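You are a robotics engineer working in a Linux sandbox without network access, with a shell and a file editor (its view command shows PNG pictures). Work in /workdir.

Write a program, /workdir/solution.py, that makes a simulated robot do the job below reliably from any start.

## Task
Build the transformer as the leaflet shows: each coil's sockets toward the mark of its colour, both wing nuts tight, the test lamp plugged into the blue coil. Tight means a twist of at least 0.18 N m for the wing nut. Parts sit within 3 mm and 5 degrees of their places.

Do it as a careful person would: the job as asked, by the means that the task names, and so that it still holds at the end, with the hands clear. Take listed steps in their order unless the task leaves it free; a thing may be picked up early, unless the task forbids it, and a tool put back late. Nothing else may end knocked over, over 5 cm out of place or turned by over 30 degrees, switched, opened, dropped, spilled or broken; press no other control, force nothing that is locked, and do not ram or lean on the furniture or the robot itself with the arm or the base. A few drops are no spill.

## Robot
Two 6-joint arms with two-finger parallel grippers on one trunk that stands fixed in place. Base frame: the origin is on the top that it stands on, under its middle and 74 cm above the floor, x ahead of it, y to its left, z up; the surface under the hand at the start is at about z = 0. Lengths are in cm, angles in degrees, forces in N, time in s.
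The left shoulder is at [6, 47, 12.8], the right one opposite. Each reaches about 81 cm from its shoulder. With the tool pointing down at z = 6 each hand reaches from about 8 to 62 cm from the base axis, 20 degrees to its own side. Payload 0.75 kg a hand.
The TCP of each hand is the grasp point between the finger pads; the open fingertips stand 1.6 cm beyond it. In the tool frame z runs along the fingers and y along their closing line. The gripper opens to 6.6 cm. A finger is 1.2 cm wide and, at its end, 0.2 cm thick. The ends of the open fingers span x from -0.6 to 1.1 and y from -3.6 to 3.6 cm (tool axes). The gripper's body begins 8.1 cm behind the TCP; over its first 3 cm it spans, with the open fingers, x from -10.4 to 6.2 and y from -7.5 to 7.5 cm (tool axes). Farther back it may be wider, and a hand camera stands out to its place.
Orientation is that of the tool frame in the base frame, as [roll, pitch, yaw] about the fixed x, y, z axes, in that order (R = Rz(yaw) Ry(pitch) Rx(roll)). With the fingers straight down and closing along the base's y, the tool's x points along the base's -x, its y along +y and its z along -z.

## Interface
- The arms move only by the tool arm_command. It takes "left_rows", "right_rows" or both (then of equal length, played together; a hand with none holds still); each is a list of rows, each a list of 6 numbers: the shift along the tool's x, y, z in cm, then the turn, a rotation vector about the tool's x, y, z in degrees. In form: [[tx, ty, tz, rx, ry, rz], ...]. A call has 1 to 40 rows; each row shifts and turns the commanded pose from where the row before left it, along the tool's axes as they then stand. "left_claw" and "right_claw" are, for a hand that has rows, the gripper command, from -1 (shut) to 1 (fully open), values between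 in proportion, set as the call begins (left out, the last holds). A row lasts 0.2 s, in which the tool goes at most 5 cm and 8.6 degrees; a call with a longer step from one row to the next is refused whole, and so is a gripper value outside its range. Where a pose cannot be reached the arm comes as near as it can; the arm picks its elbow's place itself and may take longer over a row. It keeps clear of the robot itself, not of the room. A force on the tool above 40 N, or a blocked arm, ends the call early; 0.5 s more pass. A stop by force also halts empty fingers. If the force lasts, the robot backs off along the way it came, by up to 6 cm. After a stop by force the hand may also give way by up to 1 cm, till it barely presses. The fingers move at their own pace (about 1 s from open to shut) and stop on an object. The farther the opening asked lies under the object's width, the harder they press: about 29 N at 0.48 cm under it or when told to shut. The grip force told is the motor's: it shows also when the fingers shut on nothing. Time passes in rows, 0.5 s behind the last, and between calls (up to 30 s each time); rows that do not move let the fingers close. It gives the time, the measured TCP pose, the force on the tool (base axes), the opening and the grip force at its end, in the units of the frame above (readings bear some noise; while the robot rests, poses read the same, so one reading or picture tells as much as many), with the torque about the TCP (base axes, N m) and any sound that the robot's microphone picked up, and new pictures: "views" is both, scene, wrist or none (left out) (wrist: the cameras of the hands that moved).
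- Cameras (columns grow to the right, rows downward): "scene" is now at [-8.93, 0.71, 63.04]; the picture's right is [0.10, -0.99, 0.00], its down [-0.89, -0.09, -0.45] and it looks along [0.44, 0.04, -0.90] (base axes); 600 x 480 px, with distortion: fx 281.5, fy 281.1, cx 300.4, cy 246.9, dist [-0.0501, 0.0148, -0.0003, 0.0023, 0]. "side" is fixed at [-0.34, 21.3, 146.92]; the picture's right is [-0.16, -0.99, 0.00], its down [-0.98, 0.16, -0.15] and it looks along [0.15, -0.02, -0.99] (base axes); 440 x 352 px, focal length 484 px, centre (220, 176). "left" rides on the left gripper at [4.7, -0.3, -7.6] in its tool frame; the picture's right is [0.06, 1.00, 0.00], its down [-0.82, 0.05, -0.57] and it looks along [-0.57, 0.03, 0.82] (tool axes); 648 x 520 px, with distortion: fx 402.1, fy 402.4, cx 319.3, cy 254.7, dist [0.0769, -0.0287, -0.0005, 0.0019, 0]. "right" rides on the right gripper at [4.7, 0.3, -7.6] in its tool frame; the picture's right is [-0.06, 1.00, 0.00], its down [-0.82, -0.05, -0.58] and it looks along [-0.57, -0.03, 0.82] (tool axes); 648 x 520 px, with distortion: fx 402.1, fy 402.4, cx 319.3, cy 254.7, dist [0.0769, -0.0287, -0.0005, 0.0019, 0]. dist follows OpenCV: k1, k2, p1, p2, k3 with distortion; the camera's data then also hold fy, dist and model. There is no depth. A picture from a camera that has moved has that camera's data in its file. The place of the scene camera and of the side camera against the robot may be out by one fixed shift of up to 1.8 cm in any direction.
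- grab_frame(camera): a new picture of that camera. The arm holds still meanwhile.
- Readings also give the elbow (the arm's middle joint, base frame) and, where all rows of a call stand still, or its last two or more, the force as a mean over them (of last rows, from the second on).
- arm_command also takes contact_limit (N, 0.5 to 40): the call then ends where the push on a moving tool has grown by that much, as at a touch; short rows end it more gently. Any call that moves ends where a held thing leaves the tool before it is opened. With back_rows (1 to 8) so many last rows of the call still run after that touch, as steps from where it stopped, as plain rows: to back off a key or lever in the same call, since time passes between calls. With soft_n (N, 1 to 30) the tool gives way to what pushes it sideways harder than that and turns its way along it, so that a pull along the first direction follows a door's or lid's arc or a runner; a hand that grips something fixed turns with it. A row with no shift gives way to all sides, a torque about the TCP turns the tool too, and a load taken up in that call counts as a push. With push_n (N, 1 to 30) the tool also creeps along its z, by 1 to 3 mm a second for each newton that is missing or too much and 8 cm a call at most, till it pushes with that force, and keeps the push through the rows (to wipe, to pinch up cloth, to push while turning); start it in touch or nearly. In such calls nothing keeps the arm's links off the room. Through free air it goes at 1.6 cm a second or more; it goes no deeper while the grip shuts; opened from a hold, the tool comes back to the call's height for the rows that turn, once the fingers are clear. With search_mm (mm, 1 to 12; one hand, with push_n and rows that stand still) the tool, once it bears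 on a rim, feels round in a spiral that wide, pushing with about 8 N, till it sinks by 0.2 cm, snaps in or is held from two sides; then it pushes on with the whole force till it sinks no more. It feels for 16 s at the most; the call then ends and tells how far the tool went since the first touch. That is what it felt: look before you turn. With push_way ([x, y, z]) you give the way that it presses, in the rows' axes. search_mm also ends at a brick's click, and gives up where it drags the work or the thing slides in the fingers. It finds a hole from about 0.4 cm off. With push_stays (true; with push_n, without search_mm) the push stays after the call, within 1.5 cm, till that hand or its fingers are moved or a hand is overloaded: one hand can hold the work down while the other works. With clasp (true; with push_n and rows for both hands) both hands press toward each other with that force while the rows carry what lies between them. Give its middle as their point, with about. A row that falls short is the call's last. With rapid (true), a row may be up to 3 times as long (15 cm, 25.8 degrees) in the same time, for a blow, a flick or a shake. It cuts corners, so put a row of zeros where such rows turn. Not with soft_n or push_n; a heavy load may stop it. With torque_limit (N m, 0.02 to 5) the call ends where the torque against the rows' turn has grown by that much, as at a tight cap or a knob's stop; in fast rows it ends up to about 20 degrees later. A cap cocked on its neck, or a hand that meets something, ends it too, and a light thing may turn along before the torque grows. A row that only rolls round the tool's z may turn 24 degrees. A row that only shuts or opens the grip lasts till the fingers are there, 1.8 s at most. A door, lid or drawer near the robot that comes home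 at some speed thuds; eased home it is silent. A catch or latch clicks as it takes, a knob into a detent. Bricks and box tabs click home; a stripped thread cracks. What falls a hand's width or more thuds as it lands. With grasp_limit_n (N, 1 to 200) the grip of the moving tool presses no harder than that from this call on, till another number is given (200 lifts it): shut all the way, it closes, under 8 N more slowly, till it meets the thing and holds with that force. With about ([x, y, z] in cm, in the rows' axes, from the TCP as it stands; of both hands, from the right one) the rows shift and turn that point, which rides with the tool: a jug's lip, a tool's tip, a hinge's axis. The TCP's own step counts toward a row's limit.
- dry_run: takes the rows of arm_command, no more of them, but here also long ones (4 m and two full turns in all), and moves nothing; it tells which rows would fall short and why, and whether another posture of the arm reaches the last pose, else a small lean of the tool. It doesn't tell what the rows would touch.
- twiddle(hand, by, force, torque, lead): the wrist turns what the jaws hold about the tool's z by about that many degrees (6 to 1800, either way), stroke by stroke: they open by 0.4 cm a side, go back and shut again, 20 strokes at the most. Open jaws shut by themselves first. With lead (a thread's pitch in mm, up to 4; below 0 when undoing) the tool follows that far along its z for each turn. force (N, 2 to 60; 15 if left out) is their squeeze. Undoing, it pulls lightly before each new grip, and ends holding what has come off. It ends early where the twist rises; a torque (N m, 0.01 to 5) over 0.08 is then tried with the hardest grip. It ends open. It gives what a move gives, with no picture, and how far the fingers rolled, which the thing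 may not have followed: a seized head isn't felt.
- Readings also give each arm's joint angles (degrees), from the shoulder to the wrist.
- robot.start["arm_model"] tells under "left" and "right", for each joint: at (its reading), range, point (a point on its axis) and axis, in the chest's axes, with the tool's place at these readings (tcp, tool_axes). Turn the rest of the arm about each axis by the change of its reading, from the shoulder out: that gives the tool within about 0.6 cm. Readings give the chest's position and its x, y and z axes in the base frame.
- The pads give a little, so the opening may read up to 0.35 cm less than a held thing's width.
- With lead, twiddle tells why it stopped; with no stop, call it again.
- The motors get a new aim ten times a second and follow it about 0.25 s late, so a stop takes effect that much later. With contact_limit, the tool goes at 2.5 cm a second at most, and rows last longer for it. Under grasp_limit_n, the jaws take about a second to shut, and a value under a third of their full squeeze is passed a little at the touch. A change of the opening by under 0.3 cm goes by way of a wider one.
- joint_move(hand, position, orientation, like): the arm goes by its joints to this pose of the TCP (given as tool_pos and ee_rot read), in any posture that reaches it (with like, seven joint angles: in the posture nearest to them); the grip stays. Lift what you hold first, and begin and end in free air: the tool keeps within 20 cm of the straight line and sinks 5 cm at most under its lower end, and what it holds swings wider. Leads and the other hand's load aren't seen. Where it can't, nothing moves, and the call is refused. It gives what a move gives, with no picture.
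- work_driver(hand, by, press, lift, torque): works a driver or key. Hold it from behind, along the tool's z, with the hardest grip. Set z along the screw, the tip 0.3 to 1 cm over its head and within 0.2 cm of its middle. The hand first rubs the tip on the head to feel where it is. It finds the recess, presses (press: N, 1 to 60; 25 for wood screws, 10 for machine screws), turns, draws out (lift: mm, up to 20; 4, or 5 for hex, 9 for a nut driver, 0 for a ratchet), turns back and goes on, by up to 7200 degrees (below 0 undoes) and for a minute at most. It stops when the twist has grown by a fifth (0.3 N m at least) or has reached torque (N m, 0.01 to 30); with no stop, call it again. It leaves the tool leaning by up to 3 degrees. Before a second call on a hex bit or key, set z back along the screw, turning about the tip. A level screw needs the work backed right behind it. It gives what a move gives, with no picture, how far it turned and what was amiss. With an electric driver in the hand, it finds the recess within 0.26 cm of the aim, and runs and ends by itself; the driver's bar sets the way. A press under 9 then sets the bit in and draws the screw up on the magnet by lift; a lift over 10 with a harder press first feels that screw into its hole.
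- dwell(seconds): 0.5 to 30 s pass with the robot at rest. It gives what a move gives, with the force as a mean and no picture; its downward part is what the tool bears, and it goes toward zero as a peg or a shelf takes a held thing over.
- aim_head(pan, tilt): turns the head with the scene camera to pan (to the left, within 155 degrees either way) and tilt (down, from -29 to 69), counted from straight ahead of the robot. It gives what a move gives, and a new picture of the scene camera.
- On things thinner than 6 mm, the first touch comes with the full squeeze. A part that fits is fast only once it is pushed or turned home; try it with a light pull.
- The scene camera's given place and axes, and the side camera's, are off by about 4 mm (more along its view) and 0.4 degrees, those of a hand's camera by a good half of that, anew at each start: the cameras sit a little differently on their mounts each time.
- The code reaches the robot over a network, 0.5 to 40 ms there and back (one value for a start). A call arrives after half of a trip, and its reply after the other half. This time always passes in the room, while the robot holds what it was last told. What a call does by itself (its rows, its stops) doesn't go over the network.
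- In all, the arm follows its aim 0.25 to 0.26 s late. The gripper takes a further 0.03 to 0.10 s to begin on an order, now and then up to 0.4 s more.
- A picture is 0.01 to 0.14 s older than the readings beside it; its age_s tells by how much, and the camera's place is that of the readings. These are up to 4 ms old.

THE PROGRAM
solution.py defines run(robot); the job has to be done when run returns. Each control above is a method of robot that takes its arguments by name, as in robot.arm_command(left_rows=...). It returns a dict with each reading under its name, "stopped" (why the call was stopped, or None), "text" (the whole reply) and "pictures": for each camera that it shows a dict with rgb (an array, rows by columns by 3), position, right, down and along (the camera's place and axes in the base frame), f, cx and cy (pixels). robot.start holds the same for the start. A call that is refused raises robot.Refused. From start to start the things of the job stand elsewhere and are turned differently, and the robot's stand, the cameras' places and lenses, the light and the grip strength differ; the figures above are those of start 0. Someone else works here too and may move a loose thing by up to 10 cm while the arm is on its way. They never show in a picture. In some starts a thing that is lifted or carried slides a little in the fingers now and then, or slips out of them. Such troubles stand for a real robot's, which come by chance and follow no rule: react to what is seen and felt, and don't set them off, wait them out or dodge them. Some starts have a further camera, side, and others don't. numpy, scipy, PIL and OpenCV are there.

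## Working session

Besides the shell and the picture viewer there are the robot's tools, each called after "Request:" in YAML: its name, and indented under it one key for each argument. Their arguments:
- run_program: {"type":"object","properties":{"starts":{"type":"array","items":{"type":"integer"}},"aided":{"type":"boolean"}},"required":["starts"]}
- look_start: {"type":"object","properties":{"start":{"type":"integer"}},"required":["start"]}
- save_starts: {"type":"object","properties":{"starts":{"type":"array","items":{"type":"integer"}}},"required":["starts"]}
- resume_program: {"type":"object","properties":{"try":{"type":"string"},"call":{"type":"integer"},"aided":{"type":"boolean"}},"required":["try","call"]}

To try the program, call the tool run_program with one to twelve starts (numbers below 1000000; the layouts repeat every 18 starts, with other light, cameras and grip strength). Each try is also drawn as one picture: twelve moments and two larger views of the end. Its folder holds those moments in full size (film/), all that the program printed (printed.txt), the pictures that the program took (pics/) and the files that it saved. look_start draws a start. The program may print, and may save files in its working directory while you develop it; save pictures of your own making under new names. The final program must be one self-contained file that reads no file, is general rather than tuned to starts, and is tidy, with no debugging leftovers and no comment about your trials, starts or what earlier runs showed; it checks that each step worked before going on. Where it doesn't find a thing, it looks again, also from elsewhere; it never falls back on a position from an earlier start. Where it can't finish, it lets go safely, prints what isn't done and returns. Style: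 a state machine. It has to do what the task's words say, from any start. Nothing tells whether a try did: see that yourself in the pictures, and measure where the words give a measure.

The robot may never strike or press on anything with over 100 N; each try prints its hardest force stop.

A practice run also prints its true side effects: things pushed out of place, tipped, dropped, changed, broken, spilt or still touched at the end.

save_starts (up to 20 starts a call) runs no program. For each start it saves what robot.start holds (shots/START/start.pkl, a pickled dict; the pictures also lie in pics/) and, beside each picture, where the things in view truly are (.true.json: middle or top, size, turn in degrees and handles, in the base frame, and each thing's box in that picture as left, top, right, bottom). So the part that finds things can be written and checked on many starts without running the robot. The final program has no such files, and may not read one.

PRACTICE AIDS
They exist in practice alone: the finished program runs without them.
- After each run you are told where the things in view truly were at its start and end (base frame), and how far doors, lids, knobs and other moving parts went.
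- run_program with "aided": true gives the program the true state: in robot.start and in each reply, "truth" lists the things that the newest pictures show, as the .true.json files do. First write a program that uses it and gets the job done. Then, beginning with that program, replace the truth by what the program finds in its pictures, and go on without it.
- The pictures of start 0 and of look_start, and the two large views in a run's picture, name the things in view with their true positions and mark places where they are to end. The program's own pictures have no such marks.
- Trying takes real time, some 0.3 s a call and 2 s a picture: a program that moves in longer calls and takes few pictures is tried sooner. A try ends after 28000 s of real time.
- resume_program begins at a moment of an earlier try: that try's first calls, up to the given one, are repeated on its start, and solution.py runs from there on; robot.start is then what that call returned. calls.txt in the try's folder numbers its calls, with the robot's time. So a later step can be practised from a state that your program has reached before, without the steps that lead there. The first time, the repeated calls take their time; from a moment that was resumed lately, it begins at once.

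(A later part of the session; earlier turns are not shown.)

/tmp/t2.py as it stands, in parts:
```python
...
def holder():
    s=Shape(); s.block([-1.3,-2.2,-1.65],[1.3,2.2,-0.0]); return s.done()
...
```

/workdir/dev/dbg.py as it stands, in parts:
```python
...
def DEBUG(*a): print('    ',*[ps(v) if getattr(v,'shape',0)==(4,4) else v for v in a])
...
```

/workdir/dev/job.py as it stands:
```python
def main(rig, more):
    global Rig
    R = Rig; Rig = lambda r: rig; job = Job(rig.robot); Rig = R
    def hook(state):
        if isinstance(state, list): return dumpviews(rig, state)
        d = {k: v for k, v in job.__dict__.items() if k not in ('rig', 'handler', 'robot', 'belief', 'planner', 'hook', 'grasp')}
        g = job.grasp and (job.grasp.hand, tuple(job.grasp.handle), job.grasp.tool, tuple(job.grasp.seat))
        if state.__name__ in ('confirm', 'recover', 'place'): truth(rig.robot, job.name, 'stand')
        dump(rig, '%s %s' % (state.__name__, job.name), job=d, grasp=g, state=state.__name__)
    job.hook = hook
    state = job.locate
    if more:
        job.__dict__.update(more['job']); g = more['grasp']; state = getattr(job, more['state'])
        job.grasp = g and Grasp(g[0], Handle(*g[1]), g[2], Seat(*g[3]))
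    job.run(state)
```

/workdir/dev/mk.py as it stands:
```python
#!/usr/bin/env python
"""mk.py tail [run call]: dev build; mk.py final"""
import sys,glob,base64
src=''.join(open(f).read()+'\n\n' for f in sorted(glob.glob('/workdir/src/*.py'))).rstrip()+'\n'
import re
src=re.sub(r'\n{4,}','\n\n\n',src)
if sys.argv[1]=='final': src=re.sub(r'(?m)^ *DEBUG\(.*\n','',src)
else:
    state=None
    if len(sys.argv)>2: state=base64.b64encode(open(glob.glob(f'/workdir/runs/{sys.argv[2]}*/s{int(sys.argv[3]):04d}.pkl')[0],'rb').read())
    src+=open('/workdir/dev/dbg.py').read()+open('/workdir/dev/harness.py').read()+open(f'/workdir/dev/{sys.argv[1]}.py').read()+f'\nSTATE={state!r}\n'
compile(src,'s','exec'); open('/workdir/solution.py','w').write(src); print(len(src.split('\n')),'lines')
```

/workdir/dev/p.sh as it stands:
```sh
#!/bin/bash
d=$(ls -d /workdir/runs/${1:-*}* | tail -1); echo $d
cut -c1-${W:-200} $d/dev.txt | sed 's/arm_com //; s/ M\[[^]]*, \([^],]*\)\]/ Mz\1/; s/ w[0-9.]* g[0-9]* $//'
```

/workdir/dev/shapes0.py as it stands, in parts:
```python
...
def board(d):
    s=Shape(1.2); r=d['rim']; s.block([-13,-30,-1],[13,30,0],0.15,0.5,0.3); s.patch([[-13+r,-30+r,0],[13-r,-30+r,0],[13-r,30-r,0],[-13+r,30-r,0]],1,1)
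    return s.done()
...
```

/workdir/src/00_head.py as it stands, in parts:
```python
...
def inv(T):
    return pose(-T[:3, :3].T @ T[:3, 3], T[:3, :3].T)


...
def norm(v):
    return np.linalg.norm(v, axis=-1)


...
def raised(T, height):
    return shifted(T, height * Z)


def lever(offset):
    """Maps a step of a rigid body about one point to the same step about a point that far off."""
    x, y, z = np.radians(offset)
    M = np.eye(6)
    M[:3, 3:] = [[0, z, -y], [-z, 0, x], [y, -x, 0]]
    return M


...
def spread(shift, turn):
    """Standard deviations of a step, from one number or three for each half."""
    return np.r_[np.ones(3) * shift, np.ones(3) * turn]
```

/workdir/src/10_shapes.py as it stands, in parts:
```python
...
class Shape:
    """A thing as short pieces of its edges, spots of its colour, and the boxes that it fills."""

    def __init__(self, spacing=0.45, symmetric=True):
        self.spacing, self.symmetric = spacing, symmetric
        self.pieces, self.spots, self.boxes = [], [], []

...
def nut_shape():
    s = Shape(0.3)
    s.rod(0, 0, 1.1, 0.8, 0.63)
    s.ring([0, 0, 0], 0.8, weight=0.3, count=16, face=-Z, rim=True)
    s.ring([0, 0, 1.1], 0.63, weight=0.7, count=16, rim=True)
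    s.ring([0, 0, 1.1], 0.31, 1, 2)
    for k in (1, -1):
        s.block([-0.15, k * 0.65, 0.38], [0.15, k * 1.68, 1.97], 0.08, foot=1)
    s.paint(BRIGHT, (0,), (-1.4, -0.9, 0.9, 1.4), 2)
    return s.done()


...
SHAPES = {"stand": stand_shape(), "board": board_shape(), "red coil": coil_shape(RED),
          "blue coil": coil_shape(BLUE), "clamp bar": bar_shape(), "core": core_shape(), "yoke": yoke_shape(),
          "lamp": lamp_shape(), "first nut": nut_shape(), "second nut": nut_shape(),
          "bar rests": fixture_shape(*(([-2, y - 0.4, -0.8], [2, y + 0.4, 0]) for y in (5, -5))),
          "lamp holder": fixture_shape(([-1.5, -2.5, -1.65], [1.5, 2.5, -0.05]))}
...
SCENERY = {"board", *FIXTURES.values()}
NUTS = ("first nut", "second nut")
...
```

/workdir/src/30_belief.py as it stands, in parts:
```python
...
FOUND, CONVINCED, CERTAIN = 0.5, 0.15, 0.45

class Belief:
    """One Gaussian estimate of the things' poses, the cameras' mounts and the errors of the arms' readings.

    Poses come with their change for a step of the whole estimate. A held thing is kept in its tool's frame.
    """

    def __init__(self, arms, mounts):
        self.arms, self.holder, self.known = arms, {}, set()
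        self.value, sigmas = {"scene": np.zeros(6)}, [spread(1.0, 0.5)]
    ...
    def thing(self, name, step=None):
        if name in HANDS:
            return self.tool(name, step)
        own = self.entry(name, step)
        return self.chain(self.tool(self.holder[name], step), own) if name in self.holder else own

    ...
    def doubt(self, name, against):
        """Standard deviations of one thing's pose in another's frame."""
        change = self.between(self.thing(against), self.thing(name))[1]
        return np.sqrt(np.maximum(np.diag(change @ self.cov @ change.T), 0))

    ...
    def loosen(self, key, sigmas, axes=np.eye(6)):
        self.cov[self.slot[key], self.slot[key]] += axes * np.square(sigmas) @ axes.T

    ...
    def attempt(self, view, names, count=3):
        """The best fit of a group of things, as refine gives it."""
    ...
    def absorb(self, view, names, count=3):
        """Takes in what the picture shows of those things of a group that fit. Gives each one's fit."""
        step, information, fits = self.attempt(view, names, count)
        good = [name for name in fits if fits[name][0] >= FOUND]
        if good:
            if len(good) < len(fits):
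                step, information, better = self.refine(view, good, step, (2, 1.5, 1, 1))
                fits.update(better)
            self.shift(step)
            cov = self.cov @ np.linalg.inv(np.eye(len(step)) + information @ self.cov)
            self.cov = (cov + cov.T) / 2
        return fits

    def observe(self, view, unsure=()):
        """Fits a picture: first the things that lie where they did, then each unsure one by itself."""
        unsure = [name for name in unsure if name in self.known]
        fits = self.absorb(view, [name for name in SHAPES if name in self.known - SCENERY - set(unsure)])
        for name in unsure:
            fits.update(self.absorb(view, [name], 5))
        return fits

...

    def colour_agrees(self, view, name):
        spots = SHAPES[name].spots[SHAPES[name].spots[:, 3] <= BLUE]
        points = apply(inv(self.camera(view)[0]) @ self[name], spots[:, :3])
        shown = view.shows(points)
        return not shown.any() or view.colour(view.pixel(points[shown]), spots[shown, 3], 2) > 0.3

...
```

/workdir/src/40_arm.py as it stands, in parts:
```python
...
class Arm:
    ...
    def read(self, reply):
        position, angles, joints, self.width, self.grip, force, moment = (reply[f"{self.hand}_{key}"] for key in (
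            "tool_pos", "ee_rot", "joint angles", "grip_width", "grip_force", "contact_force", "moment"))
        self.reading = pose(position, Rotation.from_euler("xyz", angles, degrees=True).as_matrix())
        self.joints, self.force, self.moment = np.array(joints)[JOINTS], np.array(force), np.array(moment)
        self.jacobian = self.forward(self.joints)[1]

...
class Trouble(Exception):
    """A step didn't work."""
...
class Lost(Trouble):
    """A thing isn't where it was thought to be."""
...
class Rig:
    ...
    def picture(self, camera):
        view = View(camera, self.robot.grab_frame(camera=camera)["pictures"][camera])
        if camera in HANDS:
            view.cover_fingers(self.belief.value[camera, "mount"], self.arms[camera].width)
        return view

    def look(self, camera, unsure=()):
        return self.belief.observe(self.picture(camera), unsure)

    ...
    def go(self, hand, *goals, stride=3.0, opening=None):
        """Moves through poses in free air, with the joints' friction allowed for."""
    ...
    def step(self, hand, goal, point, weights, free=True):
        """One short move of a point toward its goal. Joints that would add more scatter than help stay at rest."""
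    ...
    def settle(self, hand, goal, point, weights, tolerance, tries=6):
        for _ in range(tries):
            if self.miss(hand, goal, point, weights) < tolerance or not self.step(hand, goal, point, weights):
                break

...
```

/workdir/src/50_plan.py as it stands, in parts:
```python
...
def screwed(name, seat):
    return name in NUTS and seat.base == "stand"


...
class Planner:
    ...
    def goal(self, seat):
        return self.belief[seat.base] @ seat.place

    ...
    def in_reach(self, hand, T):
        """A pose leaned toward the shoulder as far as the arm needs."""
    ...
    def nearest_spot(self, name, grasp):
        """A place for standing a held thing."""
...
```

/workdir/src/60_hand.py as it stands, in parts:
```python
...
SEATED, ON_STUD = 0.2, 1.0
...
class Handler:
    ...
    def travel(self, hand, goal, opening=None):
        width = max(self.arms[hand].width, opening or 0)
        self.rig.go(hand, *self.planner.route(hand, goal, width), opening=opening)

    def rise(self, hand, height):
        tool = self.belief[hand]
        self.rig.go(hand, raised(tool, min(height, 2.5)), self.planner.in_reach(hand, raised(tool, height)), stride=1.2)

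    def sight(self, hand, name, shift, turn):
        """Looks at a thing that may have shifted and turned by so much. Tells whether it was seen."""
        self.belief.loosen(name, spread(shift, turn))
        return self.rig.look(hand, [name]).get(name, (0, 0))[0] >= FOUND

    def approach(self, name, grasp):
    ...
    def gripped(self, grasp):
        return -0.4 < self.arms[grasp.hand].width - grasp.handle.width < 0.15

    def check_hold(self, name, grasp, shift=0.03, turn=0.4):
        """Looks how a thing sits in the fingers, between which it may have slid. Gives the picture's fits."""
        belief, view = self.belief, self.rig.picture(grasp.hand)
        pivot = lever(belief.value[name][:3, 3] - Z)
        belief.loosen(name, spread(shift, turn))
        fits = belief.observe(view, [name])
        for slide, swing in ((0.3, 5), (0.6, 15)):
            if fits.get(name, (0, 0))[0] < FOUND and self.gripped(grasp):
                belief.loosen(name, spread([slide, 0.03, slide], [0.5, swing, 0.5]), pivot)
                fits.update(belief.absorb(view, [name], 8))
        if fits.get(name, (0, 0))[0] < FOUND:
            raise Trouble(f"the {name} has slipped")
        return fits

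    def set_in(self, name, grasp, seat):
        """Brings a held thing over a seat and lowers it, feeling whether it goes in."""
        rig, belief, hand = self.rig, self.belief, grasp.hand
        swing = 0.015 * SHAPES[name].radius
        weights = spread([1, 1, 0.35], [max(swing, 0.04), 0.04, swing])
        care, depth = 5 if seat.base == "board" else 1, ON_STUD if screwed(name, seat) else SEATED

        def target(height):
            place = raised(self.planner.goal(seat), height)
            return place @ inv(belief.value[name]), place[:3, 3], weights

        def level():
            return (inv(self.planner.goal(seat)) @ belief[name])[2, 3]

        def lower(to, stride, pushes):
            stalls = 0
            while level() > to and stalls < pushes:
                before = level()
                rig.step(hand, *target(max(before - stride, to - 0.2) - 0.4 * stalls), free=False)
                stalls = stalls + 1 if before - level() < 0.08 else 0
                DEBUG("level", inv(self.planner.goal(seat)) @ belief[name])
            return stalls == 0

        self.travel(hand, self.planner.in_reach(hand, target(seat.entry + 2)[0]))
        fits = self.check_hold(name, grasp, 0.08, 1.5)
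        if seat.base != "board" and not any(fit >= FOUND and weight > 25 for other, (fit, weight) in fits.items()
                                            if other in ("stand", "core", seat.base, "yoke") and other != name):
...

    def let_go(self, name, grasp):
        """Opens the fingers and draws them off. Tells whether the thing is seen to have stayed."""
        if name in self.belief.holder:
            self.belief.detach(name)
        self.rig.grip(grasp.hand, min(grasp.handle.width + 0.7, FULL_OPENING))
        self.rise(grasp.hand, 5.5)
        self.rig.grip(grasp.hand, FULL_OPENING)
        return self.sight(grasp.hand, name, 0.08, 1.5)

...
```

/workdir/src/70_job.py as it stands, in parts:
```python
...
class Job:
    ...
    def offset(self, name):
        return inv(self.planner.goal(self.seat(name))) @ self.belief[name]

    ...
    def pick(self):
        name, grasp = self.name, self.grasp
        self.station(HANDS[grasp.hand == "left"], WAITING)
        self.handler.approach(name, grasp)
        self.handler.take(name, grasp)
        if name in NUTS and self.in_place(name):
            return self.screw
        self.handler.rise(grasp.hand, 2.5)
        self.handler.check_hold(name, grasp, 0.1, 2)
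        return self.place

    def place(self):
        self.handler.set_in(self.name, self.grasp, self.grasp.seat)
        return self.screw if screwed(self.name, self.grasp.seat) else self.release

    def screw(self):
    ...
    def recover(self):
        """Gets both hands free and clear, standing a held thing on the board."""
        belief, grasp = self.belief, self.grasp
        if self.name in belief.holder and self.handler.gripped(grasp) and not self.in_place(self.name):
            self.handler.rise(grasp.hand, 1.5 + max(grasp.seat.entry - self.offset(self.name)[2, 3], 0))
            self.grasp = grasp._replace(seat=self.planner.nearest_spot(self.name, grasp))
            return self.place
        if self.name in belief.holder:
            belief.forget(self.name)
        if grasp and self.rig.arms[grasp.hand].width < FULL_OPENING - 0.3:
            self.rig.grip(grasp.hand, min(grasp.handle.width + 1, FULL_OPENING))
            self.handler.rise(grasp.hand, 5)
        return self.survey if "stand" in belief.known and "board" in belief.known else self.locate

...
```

```bash
cd /workdir && python - <<'E'
def sub(f,a,b,c=1):
    s=open(f).read(); assert a in s,(f,a); open(f,'w').write(s.replace(a,b,c))
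f='src/10_shapes.py'
sub(f,'''    def __init__(self, spacing=0.45, symmetric=True):
        self.spacing, self.symmetric = spacing, symmetric''','''    def __init__(self, spacing=0.45, symmetric=True, least_fit=0.48):
        self.spacing, self.symmetric, self.least_fit = spacing, symmetric, least_fit''')
sub(f,"    s = Shape(0.3)\n","    s = Shape(0.3, least_fit=0.34)\n")
f='src/30_belief.py'
sub(f,"        good = [name for name in fits if fits[name][0] >= FOUND]\n","        good = [name for name in fits if seen(name, fits) and (len(names) == 1 or fits[name][0] >= FOUND)]\n")
sub(f,'''class Belief:''','''def seen(name, fits):
    """Whether a picture's fits, each a share of edges found and their weight, show a thing."""
    return name in fits and fits[name][0] >= (SHAPES[name].least_fit if name in SHAPES else FOUND)


class Belief:''')
sub(f,'''        fits = self.absorb(view, [name for name in SHAPES if name in self.known - SCENERY - set(unsure)])
''','''        fits = self.absorb(view, [name for name in SHAPES if name in self.known - {*SCENERY, *unsure, *self.holder}])
''')
sub(f,'''    def colour_agrees(''','''    def follow(self, view, name, shift, turn):
        """Fits a held thing. If it fits badly, it may have slid or swung between the fingers. Gives its fit."""
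        self.loosen(name, spread(shift, turn))
        cov, pivot, best = self.cov, lever(self.value[name][:3, 3] - Z), (-1, None)
        for penalty, slide, swing in ((0, 0, 0), (0.04, 0.3, 4), (0.07, 0.8, 6), (0.08, 0.5, 15)):
            self.cov = cov.copy()
            self.loosen(name, spread([slide, 0, slide], [0, swing, 0]), pivot)
            fit = self.attempt(view, [name], 8)[2].get(name, (0, 0))[0] - penalty
            best = max(best, (fit, self.cov), key=lambda item: item[0])
            if fit > 0.62:
                break
        self.cov = best[1]
        return self.absorb(view, [name], 8)

    def colour_agrees(''')
f='src/60_hand.py'
sub(f,"        return self.rig.look(hand, [name]).get(name, (0, 0))[0] >= FOUND\n","        return seen(name, self.rig.look(hand, [name]))\n")
s=open(f).read()
i,j=s.index('    def check_hold('),s.index('    def let_go(')
s=s[:i]+'''    def check_hold(self, name, grasp, shift=0.03, turn=0.4):
        """Looks how a thing sits in the fingers. Gives the fits of the things around."""
        view = self.rig.picture(grasp.hand)
        fits = self.belief.follow(view, name, shift, turn)
        DEBUG("held", {k: np.round(v, 2) for k, v in fits.items()})
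        around = self.belief.observe(view)
        if not (seen(name, fits) and self.gripped(grasp)):
            raise Trouble(f"the {name} has slipped")
        return around

    def level(self, name, seat):
        return (inv(self.planner.goal(seat)) @ self.belief[name])[2, 3]

    def aim(self, name, seat, height):
        """For a held thing at a height over a seat: the tool's pose, the point that counts, the errors' weights."""
        place, swing = raised(self.planner.goal(seat), height), 0.015 * SHAPES[name].radius
        return place @ inv(self.belief.value[name]), place[:3, 3], spread([1, 1, 0.35], [max(swing, 0.04), 0.04, swing])

    def lower(self, name, seat, to, stride, pushes):
        """Lowers a held thing step by step, pushing a little harder where it sticks. Tells whether it got there."""
        stalls = 0
        while (before := self.level(name, seat)) > to and stalls < pushes:
            height = max(before - stride, to - 0.2) - 0.4 * stalls
            self.rig.step(self.belief.holder[name], *self.aim(name, seat, height), free=False)
            stalls = stalls + 1 if before - self.level(name, seat) < 0.08 else 0
            DEBUG("level", inv(self.planner.goal(seat)) @ self.belief[name])
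        return before <= to

    def put_down(self, name, grasp):
        """Stands a held thing on the board."""
        hand, seat = grasp.hand, grasp.seat
        self.travel(hand, self.planner.in_reach(hand, self.aim(name, seat, 2.5)[0]))
        self.belief.follow(view := self.rig.picture(hand), name, 0.08, 1.5)
        self.belief.observe(view)
        self.rig.go(hand, self.aim(name, seat, 0.8)[0], stride=0.7)
        self.lower(name, seat, -0.15, 0.5, 1)

    def set_in(self, name, grasp):
        """Brings a held thing over its seat and lowers it, feeling whether it goes in."""
        rig, hand, seat = self.rig, grasp.hand, grasp.seat
        pushes = 4 if name == "lamp" else 2
        self.travel(hand, self.planner.in_reach(hand, self.aim(name, seat, seat.entry + 2)[0]))
        around = self.check_hold(name, grasp, 0.08, 1.5)
        built = np.reshape([around[other] for other in ("stand", "core", seat.base) if other in around], (-1, 2))
        if (built[:, 0] - 0.4) @ built[:, 1] < -5:
            raise Lost("stand", "isn't where it was")
        rig.go(hand, self.aim(name, seat, seat.entry + 0.6)[0], stride=0.7)
        for _ in range(5):
            rig.settle(hand, *self.aim(name, seat, seat.entry + 0.3), 0.1, 4)
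            self.check_hold(name, grasp)
            rig.settle(hand, *self.aim(name, seat, seat.entry + 0.25), 0.05)
            DEBUG("hover", inv(self.planner.goal(seat)) @ self.belief[name], self.belief.doubt(name, seat.base))
            if self.lower(name, seat, seat.entry - 0.35, 0.35, pushes):
                self.lower(name, seat, 0.03, 0.6, 1 if name in NUTS else pushes)
            self.check_hold(name, grasp, 0.05, 1)
            DEBUG("end", inv(self.planner.goal(seat)) @ self.belief[name])
            if self.level(name, seat) < (ON_STUD if name in NUTS else SEATED):
                return
        raise Trouble(f"the {name} doesn't go in")

'''+s[j:]
open(f,'w').write(s)
f='src/70_job.py'
sub(f,'''        return self.place

    def place(self):
        self.handler.set_in(self.name, self.grasp, self.grasp.seat)
        return self.screw if screwed(self.name, self.grasp.seat) else self.release
''','''        return self.put_down if grasp.seat.base == "board" else self.place

    def put_down(self):
        self.handler.put_down(self.name, self.grasp)
        return self.release

    def place(self):
        self.handler.set_in(self.name, self.grasp)
        return self.screw if self.name in NUTS else self.release
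''')
sub(f,'''            self.handler.rise(grasp.hand, 1.5 + max(grasp.seat.entry - self.offset(self.name)[2, 3], 0))
            self.grasp = grasp._replace(seat=self.planner.nearest_spot(self.name, grasp))
            return self.place
''','''            if norm((offset := self.offset(self.name))[:2, 3]) < 1:
                self.handler.rise(grasp.hand, 1.5 + max(self.seat(self.name).entry - offset[2, 3], 0))
            self.grasp = grasp._replace(seat=self.planner.nearest_spot(self.name, grasp))
            return self.put_down
''')
sub('dev/job.py',"('confirm', 'recover', 'place')","('confirm', 'recover', 'place', 'put_down', 'screw', 'release')")
E
python dev/mk.py job 015 249
```

```text
1666 lines
```

Request:
resume_program:
  try: "015_start3"
  call: 249
  aided: true

```text
start 3: the program ran to its end; ended at 824 s after 363 calls; force stops 0; side effects: none; picture: runs/016_start3/film.png
truly, at the start (base frame, cm): iron core middle [35.6, 19.5, 4.6], turned -90.0 degrees; red coil middle [24.5, 22.8, 3.1], turned -82.0 degrees; blue coil middle [24.8, 14.1, 3.1], turned -96.0 degrees; iron yoke middle [38.4, -27.5, 2.0], turned -4.0 degrees; clamp bar middle [29.8, -22.5, 2.2], turned -90.0 degrees; wing nut middle [20.9, -16.0, 2.0], turned -160.0 degrees; wing nut middle [23.3, -21.2, 2.0], turned -160.0 degrees; test lamp middle [22.1, -27.5, 3.8], turned -90.0 degrees; core stand middle [25.3, -2.0, 7.2], turned -90.0 degrees; grey work board middle [30.6, -2.0, 1.3], turned -90.0 degrees; red banana plug middle [22.0, 36.0, 0.6], turned 94.0 degrees; red patch lead middle [37.0, 38.0, 0.2]; knurled nut middle [21.9, -44.5, 1.7], turned 180.0 degrees; red banana plug middle [22.0, 40.0, 0.6], turned 117.0 degrees; transformer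 leaflet middle [60.6, 36.5, 13.3], turned -90.0 degrees; air duct middle [52.3, -45.0, 1.7], turned 0.0 degrees
truly, at the end (base frame, cm): iron core middle [26.6, -2.1, 6.4], turned 90.0 degrees; red coil middle [25.2, 1.7, 6.9], turned -90.0 degrees; blue coil middle [25.3, -5.8, 6.9], turned -90.0 degrees; iron yoke middle [26.6, -2.0, 10.4], turned 90.0 degrees; clamp bar middle [26.5, -2.1, 11.8], turned 90.0 degrees; wing nut middle [26.6, 5.8, 13.2], turned -151.0 degrees; wing nut middle [23.3, -21.2, 2.0], turned -160.0 degrees; test lamp middle [22.1, -27.5, 3.8], turned -90.0 degrees; red banana plug middle [22.0, 36.0, 0.6], turned 94.0 degrees; core stand middle [25.4, -2.0, 7.2], turned -90.0 degrees; red banana plug middle [22.0, 40.0, 0.6], turned 117.0 degrees; grey work board middle [30.6, -2.0, 1.3], turned -90.0 degrees; yellow banana plug middle [22.0, 42.4, 0.6], turned -95.0 degrees; knurled nut middle [21.9, -44.5, 1.7], turned 180.0 degrees; red patch lead middle [37.0, 38.0, 0.2]; class computer middle [34.1, -54.0, 3.7], turned 0.0 degrees
Trouble at the first nut: the first nut doesn't go in.
Trouble at the first nut: the first nut isn't on its stud as it was.
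Trouble at the first nut: the first nut isn't where it was.
Trouble at the first nut: the first nut wasn't caught by the fingers.
Trouble at the first nut: the first nut isn't to be seen.
Trouble at the first nut: the first nut isn't where it was.
Trouble at the first nut: the first nut isn't where it was.
Trouble at the first nut: the first nut isn't to be seen.
Trouble at the first nut: the first nut wasn't caught by the fingers.
Not done: first nut, second nut, lamp
```

```bash
cd /workdir; dev/p.sh | grep -v "TRUE core\|cand " | sed 's/array//g' | cut -c1-190 | head -150
```

```text
/workdir/runs/016_start3
== STATE 249 pick first nut
  #250 336s r p[20.78, -15.98, 8.0] F[-0.1, 0.2, 2.4] Mz0.06
  #251 look right stand 0.62/4 lamp 0.77/23 second nut 0.71/71 first nut 0.71/57
  #252 338s r p[20.85, -15.98, 3.41] F[0.5, 1.7, 2.2] Mz0.11
  #253 look right stand 0.41/0 second nut 0.63/71 first nut 0.52/69
  #254 339s r p[20.82, -16.03, 2.89] F[0.2, -1.5, 2.2] Mz0.01
  #255 341s r p[20.87, -16.02, 2.88] F[-1.3, -3.5, 4.5] Mz0.01
  #256 342s r p[20.94, -15.84, 5.66] F[2.3, 3.5, -3.8] Mz-0.01
     held {'first nut': ([ 0.41, 68.8 ])}
  #257 look right stand 0.47/0 lamp 0.78/15 second nut 0.71/74 | first nut (-0.02 -0.02 1.76 | 177.2 -9.5 0.1)
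   TRUE wing nut [21.0, -15.8, 4.8] -160.0 1 [3.7, 5.8]
   TRUE wing nut [23.3, -21.2, 2.0] -160.0 0 [1.0, 3.0]
== STATE 257 put_down first nut
  #258 348s r p[35.88, 0.38, 5.02] F[-5.8, -7.1, -0.4] Mz0.02
  #259 look right stand 0.60/1 | first nut (0.00 0.02 1.73 | 178.4 -8.0 -0.3)
  #260 350s r p[35.82, 0.4, 3.25] F[7.1, 8.9, -1.7] Mz-0.03
  #261 351s r p[35.69, 0.44, 2.86] F[-5.1, -7.5, 4.0] Mz0.01
     level (0.01 0.02 0.39 | 0.8 -0.5 0.3)
  #262 352s r p[35.7, 0.46, 2.85] F[-1.8, -1.8, 8.8] Mz0.06
     level (0.02 -0.00 0.38 | 0.8 -0.6 0.2)
   TRUE wing nut [35.7, 0.4, 2.0] -135.0 2 [0.9, 3.1]
   TRUE wing nut [23.3, -21.2, 2.0] -160.0 0 [1.0, 3.0]
== STATE 262 release first nut
  #263 353s r p[35.65, 0.39, 2.91] F[-6.1, -8.1, -1.6] Mz-0.04
  #264 355s r p[35.76, 0.59, 8.77] F[10.2, 13.8, 2.0] Mz0.01
  #265 357s r p[35.75, 0.58, 9.07] F[1.1, 1.2, -2.2] Mz0.0
  #266 look right stand 0.47/12 red coil 0.69/2 blue coil 0.68/7 first nut 0.75/57
     released (9.03 -5.33 -10.88 | 1.4 0.8 134.5)
== STATE 266 choose first nut
     grasp left (0.00 0.00 1.97 | 180.0 0.0 0.0) stand (0.00 7.80 9.40 | 0.0 0.0 135.0)
== STATE 266 pick first nut
  #267 362s r p[28.64, -37.07, 24.19] F[3.9, 2.0, 0.8] Mz-0.01
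  #268 365s l p[34.77, -0.35, 8.15] F[-6.6, 9.4, -1.6] Mz-0.03
  #269 look left stand 0.49/12 blue coil 0.48/6 first nut 0.67/81
  #270 367s l p[35.11, -0.28, 3.63] F[0.8, -1.3, 3.0] Mz0.04
  #271 look left stand 0.80/4 first nut 0.64/79
  #272 369s l p[35.0, -0.11, 2.94] F[2.2, -4.5, 2.2] Mz0.01
  #273 370s l p[35.2, 0.06, 3.02] F[-4.2, 4.4, -1.0] Mz-0.01
  #274 371s l p[35.35, 0.02, 3.14] F[-5.6, 7.2, 0.0] Mz0.01
  #275 372s l p[35.44, 0.0, 3.13] F[0.7, 0.3, 1.0] Mz0.02
  #276 372s l p[35.36, 0.06, 3.11] F[-1.8, 2.8, 0.9] Mz-0.01
  #277 374s l p[35.31, 0.03, 3.11] F[0.2, -0.4, 2.2] Mz-0.03
  #278 376s l p[35.26, 0.04, 4.65] F[-0.3, -1.0, -2.3] Mz0.04
     held {'first nut': ([ 0.66, 68.05])}
  #279 look left stand 0.58/2 | first nut (0.10 -0.00 1.93 | 179.7 0.8 0.1)
   TRUE wing nut [35.5, 0.3, 3.5] -137.0 1 [2.5, 4.6]
   TRUE wing nut [23.3, -21.2, 2.0] -160.0 0 [1.0, 3.0]
== STATE 279 place first nut
  #280 379s l p[26.47, 5.09, 16.52] F[4.0, -8.4, 1.1] Mz0.0
     held {'first nut': ([ 0.68, 63.05])}
  #281 look left stand 0.83/115 red coil 0.86/99 blue coil 0.89/71 clamp bar 0.40/21 | first nut (0.13 -0.01 1.88 | 179.7 1.5 -0.2)
  #282 380s l p[26.41, 5.28, 15.6] F[4.3, -7.1, 0.9] Mz-0.02
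     held {'first nut': ([ 0.67, 66.05])}
  #283 look left stand 0.86/112 red coil 0.86/108 blue coil 0.90/60 clamp bar 0.50/25 | first nut (0.15 -0.01 1.87 | 179.7 1.6 -0.2)
  #284 382s l p[26.44, 5.3, 15.6] F[-2.4, 6.4, -0.2] Mz0.03
     hover (0.01 -0.01 1.57 | -0.1 -0.3 -0.0) [0.03 0.03 0.05 0.51 0.5  0.46]
  #285 382s l p[26.45, 5.28, 15.59] F[-0.8, 2.0, 6.2] Mz0.0
     level (-0.01 0.00 1.56 | -0.0 -0.3 -0.0)
  #286 384s l p[26.46, 5.26, 15.57] F[1.7, -4.7, 12.7] Mz-0.01
     level (-0.06 0.02 1.53 | 0.3 0.6 -0.0)
     held {'first nut': ([ 0.66, 69.05])}
  #287 look left stand 0.84/109 red coil 0.86/108 blue coil 0.88/71 clamp bar 0.45/23 | first nut (0.16 -0.02 1.88 | -179.8 3.0 0.3)
     end (-0.06 0.02 1.51 | 0.7 -0.8 -0.6)
     held {'first nut': ([ 0.66, 69.05])}
  #288 look left stand 0.84/109 red coil 0.86/108 blue coil 0.87/71 clamp bar 0.45/23 | first nut (0.16 -0.02 1.89 | -179.6 3.3 0.5)
  #289 385s l p[26.45, 5.3, 15.58] F[-0.5, 0.4, 0.3] Mz-0.03
  #290 386s l p[26.45, 5.32, 15.58] F[-0.5, 2.3, -0.4] Mz-0.04
  #291 387s l p[26.45, 5.32, 15.59] F[-0.2, 0.5, -1.1] Mz0.01
  #292 388s l p[26.45, 5.32, 15.58] F[-0.2, -1.1, 0.6] Mz-0.02
  #293 389s l p[26.45, 5.32, 15.58] F[0.3, -1.4, 0.8] Mz0.0
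  #294 390s l p[26.45, 5.32, 15.58] F[0.0, -0.4, 1.2] Mz0.0
     hover (-0.01 -0.02 1.51 | 0.7 -1.2 0.1) [0.04 0.04 0.05 0.49 0.49 0.45]
  #295 391s l p[26.46, 5.33, 15.58] F[3.8, -6.4, 5.3] Mz-0.05
     level (-0.03 -0.02 1.50 | 1.0 -0.5 -0.3)
  #296 392s l p[26.46, 5.33, 15.57] F[1.2, -2.7, 11.2] Mz-0.01
     level (-0.05 -0.02 1.49 | 1.2 0.2 -0.4)
     held {'first nut': ([ 0.66, 69.05])}
  #297 look left stand 0.85/113 red coil 0.84/108 blue coil 0.89/74 clamp bar 0.43/23 | first nut (0.16 -0.02 1.89 | -179.4 3.4 0.7)
     end (-0.02 -0.00 1.50 | 1.4 0.0 -0.6)
     held {'first nut': ([ 0.67, 69.05])}
  #298 look left stand 0.84/113 red coil 0.83/108 blue coil 0.86/74 clamp bar 0.39/24 | first nut (0.16 -0.03 1.89 | -179.1 3.4 0.9)
  #299 393s l p[26.47, 5.31, 15.58] F[1.2, -1.3, 3.9] Mz-0.01
  #300 394s l p[26.47, 5.31, 15.58] F[2.1, -4.5, 4.8] Mz0.03
  #301 395s l p[26.47, 5.32, 15.59] F[2.5, -4.5, 3.6] Mz-0.02
  #302 396s l p[26.46, 5.34, 15.58] F[0.0, 0.9, 1.8] Mz0.05
  #303 397s l p[26.44, 5.37, 15.58] F[-0.7, -1.7, 0.6] Mz-0.01
     hover (0.02 -0.01 1.50 | 1.8 -0.1 -0.3) [0.04 0.04 0.05 0.5  0.49 0.46]
  #304 398s l p[26.44, 5.37, 15.58] F[-2.6, 6.3, 3.0] Mz0.01
     level (0.02 -0.01 1.50 | 1.8 -0.1 -0.3)
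  #305 399s l p[26.39, 5.35, 15.58] F[-3.1, 5.1, 8.7] Mz-0.03
     level (0.03 -0.01 1.50 | 0.5 0.1 -0.3)
     held {'first nut': ([ 0.62, 69.05])}
  #306 look left stand 0.83/109 red coil 0.81/108 blue coil 0.86/75 clamp bar 0.44/23 | first nut (0.16 -0.02 1.89 | -179.4 3.4 0.8)
     end (0.02 -0.00 1.50 | 0.2 0.2 -0.3)
     held {'first nut': ([ 0.62, 69.05])}
  #307 look left stand 0.83/109 red coil 0.82/108 blue coil 0.86/75 clamp bar 0.44/23 | first nut (0.17 -0.02 1.88 | -179.5 3.3 0.7)
     hover (0.02 -0.00 1.50 | 0.1 0.3 -0.2) [0.03 0.02 0.04 0.49 0.49 0.45]
  #308 401s l p[26.4, 5.33, 15.59] F[-3.5, 5.9, 1.6] Mz0.0
     level (0.01 -0.00 1.51 | 0.0 0.1 0.1)
  #309 402s l p[26.41, 5.33, 15.58] F[-1.9, 2.2, 8.1] Mz0.02
     level (-0.00 -0.01 1.50 | 0.0 0.1 0.1)
     held {'first nut': ([ 0.64, 69.05])}
  #310 look left stand 0.84/108 red coil 0.79/109 blue coil 0.88/76 clamp bar 0.50/23 | first nut (0.17 -0.02 1.87 | -179.6 3.4 0.6)
     end (0.01 -0.00 1.49 | -0.1 -0.0 0.2)
     held {'first nut': ([ 0.65, 69.05])}
  #311 look left stand 0.84/108 red coil 0.79/109 blue coil 0.87/76 clamp bar 0.47/23 | first nut (0.17 -0.02 1.87 | -179.7 3.4 0.5)
     hover (0.01 -0.00 1.50 | -0.2 -0.0 0.3) [0.03 0.02 0.04 0.48 0.49 0.45]
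  #312 404s l p[26.41, 5.33, 15.58] F[-1.6, 5.5, 2.2] Mz0.01
     level (0.01 -0.00 1.50 | -0.2 -0.1 0.3)
  #313 405s l p[26.41, 5.33, 15.58] F[-0.5, 0.5, 9.1] Mz-0.02
     level (0.01 -0.00 1.50 | -0.2 -0.1 0.3)
     held {'first nut': ([ 0.65, 68.05])}
  #314 look left stand 0.84/109 red coil 0.81/109 blue coil 0.87/76 clamp bar 0.46/23 | first nut (0.18 -0.01 1.85 | 179.7 3.3 0.1)
     end (0.02 -0.01 1.51 | -0.7 -0.1 0.7)
Trouble at the first nut: the first nut doesn't go in.
   TRUE wing nut [26.8, 5.7, 14.4] -134.0 1 [13.4, 15.4]
   TRUE wing nut [23.3, -21.2, 2.0] -160.0 0 [1.0, 3.0]
== STATE 314 recover first nut
  #315 407s l p[26.37, 5.38, 16.78] F[-1.6, 1.6, -3.3] Mz-0.01
   TRUE wing nut [26.7, 5.7, 15.6] -134.0 1 [14.6, 16.6]
   TRUE wing nut [23.3, -21.2, 2.0] -160.0 0 [1.0, 3.0]
== STATE 315 put_down first nut
  #316 410s l p[25.34, 12.48, 5.36] F[0.1, -1.0, 2.4] Mz-0.07
  #317 look left stand 0.87/3 | first nut (0.18 -0.01 1.87 | 179.8 3.5 -0.2)
  #318 411s l p[25.33, 12.49, 3.67] F[0.5, -0.8, 2.7] Mz0.07
  #319 412s l p[25.34, 12.53, 3.14] F[-2.3, 4.9, 4.1] Mz0.05
     level (0.14 0.08 0.31 | 0.0 -0.5 -0.1)
  #320 413s l p[25.36, 12.5, 3.11] F[-5.4, 8.5, 15.0] Mz0.07
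     level (0.10 0.08 0.28 | 0.0 -0.4 -0.0)
   TRUE wing nut [25.6, 12.9, 2.0] -135.0 0 [1.0, 3.0]
   TRUE wing nut [23.3, -21.2, 2.0] -160.0 0 [1.0, 3.0]
== STATE 320 release first nut
  #321 416s l p[25.34, 12.49, 3.12] F[0.2, -1.7, -0.1] Mz-0.03
  #322 418s l p[25.27, 12.52, 8.54] F[0.6, -2.1, -4.1] Mz0.0
  #323 419s l p[25.23, 12.48, 8.6] F[0.6, -1.1, -4.4] Mz-0.05
  #324 look left stand 0.87/33 red coil 0.85/11 clamp bar 0.61/5 first nut 0.67/75
     released (-1.01 7.11 -11.17 | 0.0 1.0 134.4)
== STATE 324 choose first nut
     grasp left (0.00 0.00 1.97 | 180.0 0.0 0.0) stand (0.00 7.80 9.40 | 0.0 0.0 135.0)
== STATE 324 pick first nut
  #325 421s l p[25.28, 12.48, 8.12] F[1.1, -0.3, 2.9] Mz-0.02
  #326 look left stand 0.87/27 red coil 0.84/11 first nut 0.69/73
  #327 423s l p[25.32, 12.38, 3.41] F[0.8, -0.6, 2.8] Mz-0.05
  #328 look left stand 0.85/11 first nut 0.60/81
  #329 424s l p[25.38, 12.34, 3.06] F[1.1, -1.1, 2.5] Mz0.05
  #330 425s l p[25.36, 12.32, 3.05] F[1.2, -3.4, 6.3] Mz0.05
  #331 427s l p[25.27, 12.52, 5.2] F[0.5, -1.5, -3.2] Mz-0.02
     held {'first nut': ([ 0.64, 56.75])}
  #332 look left stand 0.81/3 | first nut (0.15 0.03 1.95 | 178.4 -0.4 -1.2)
```

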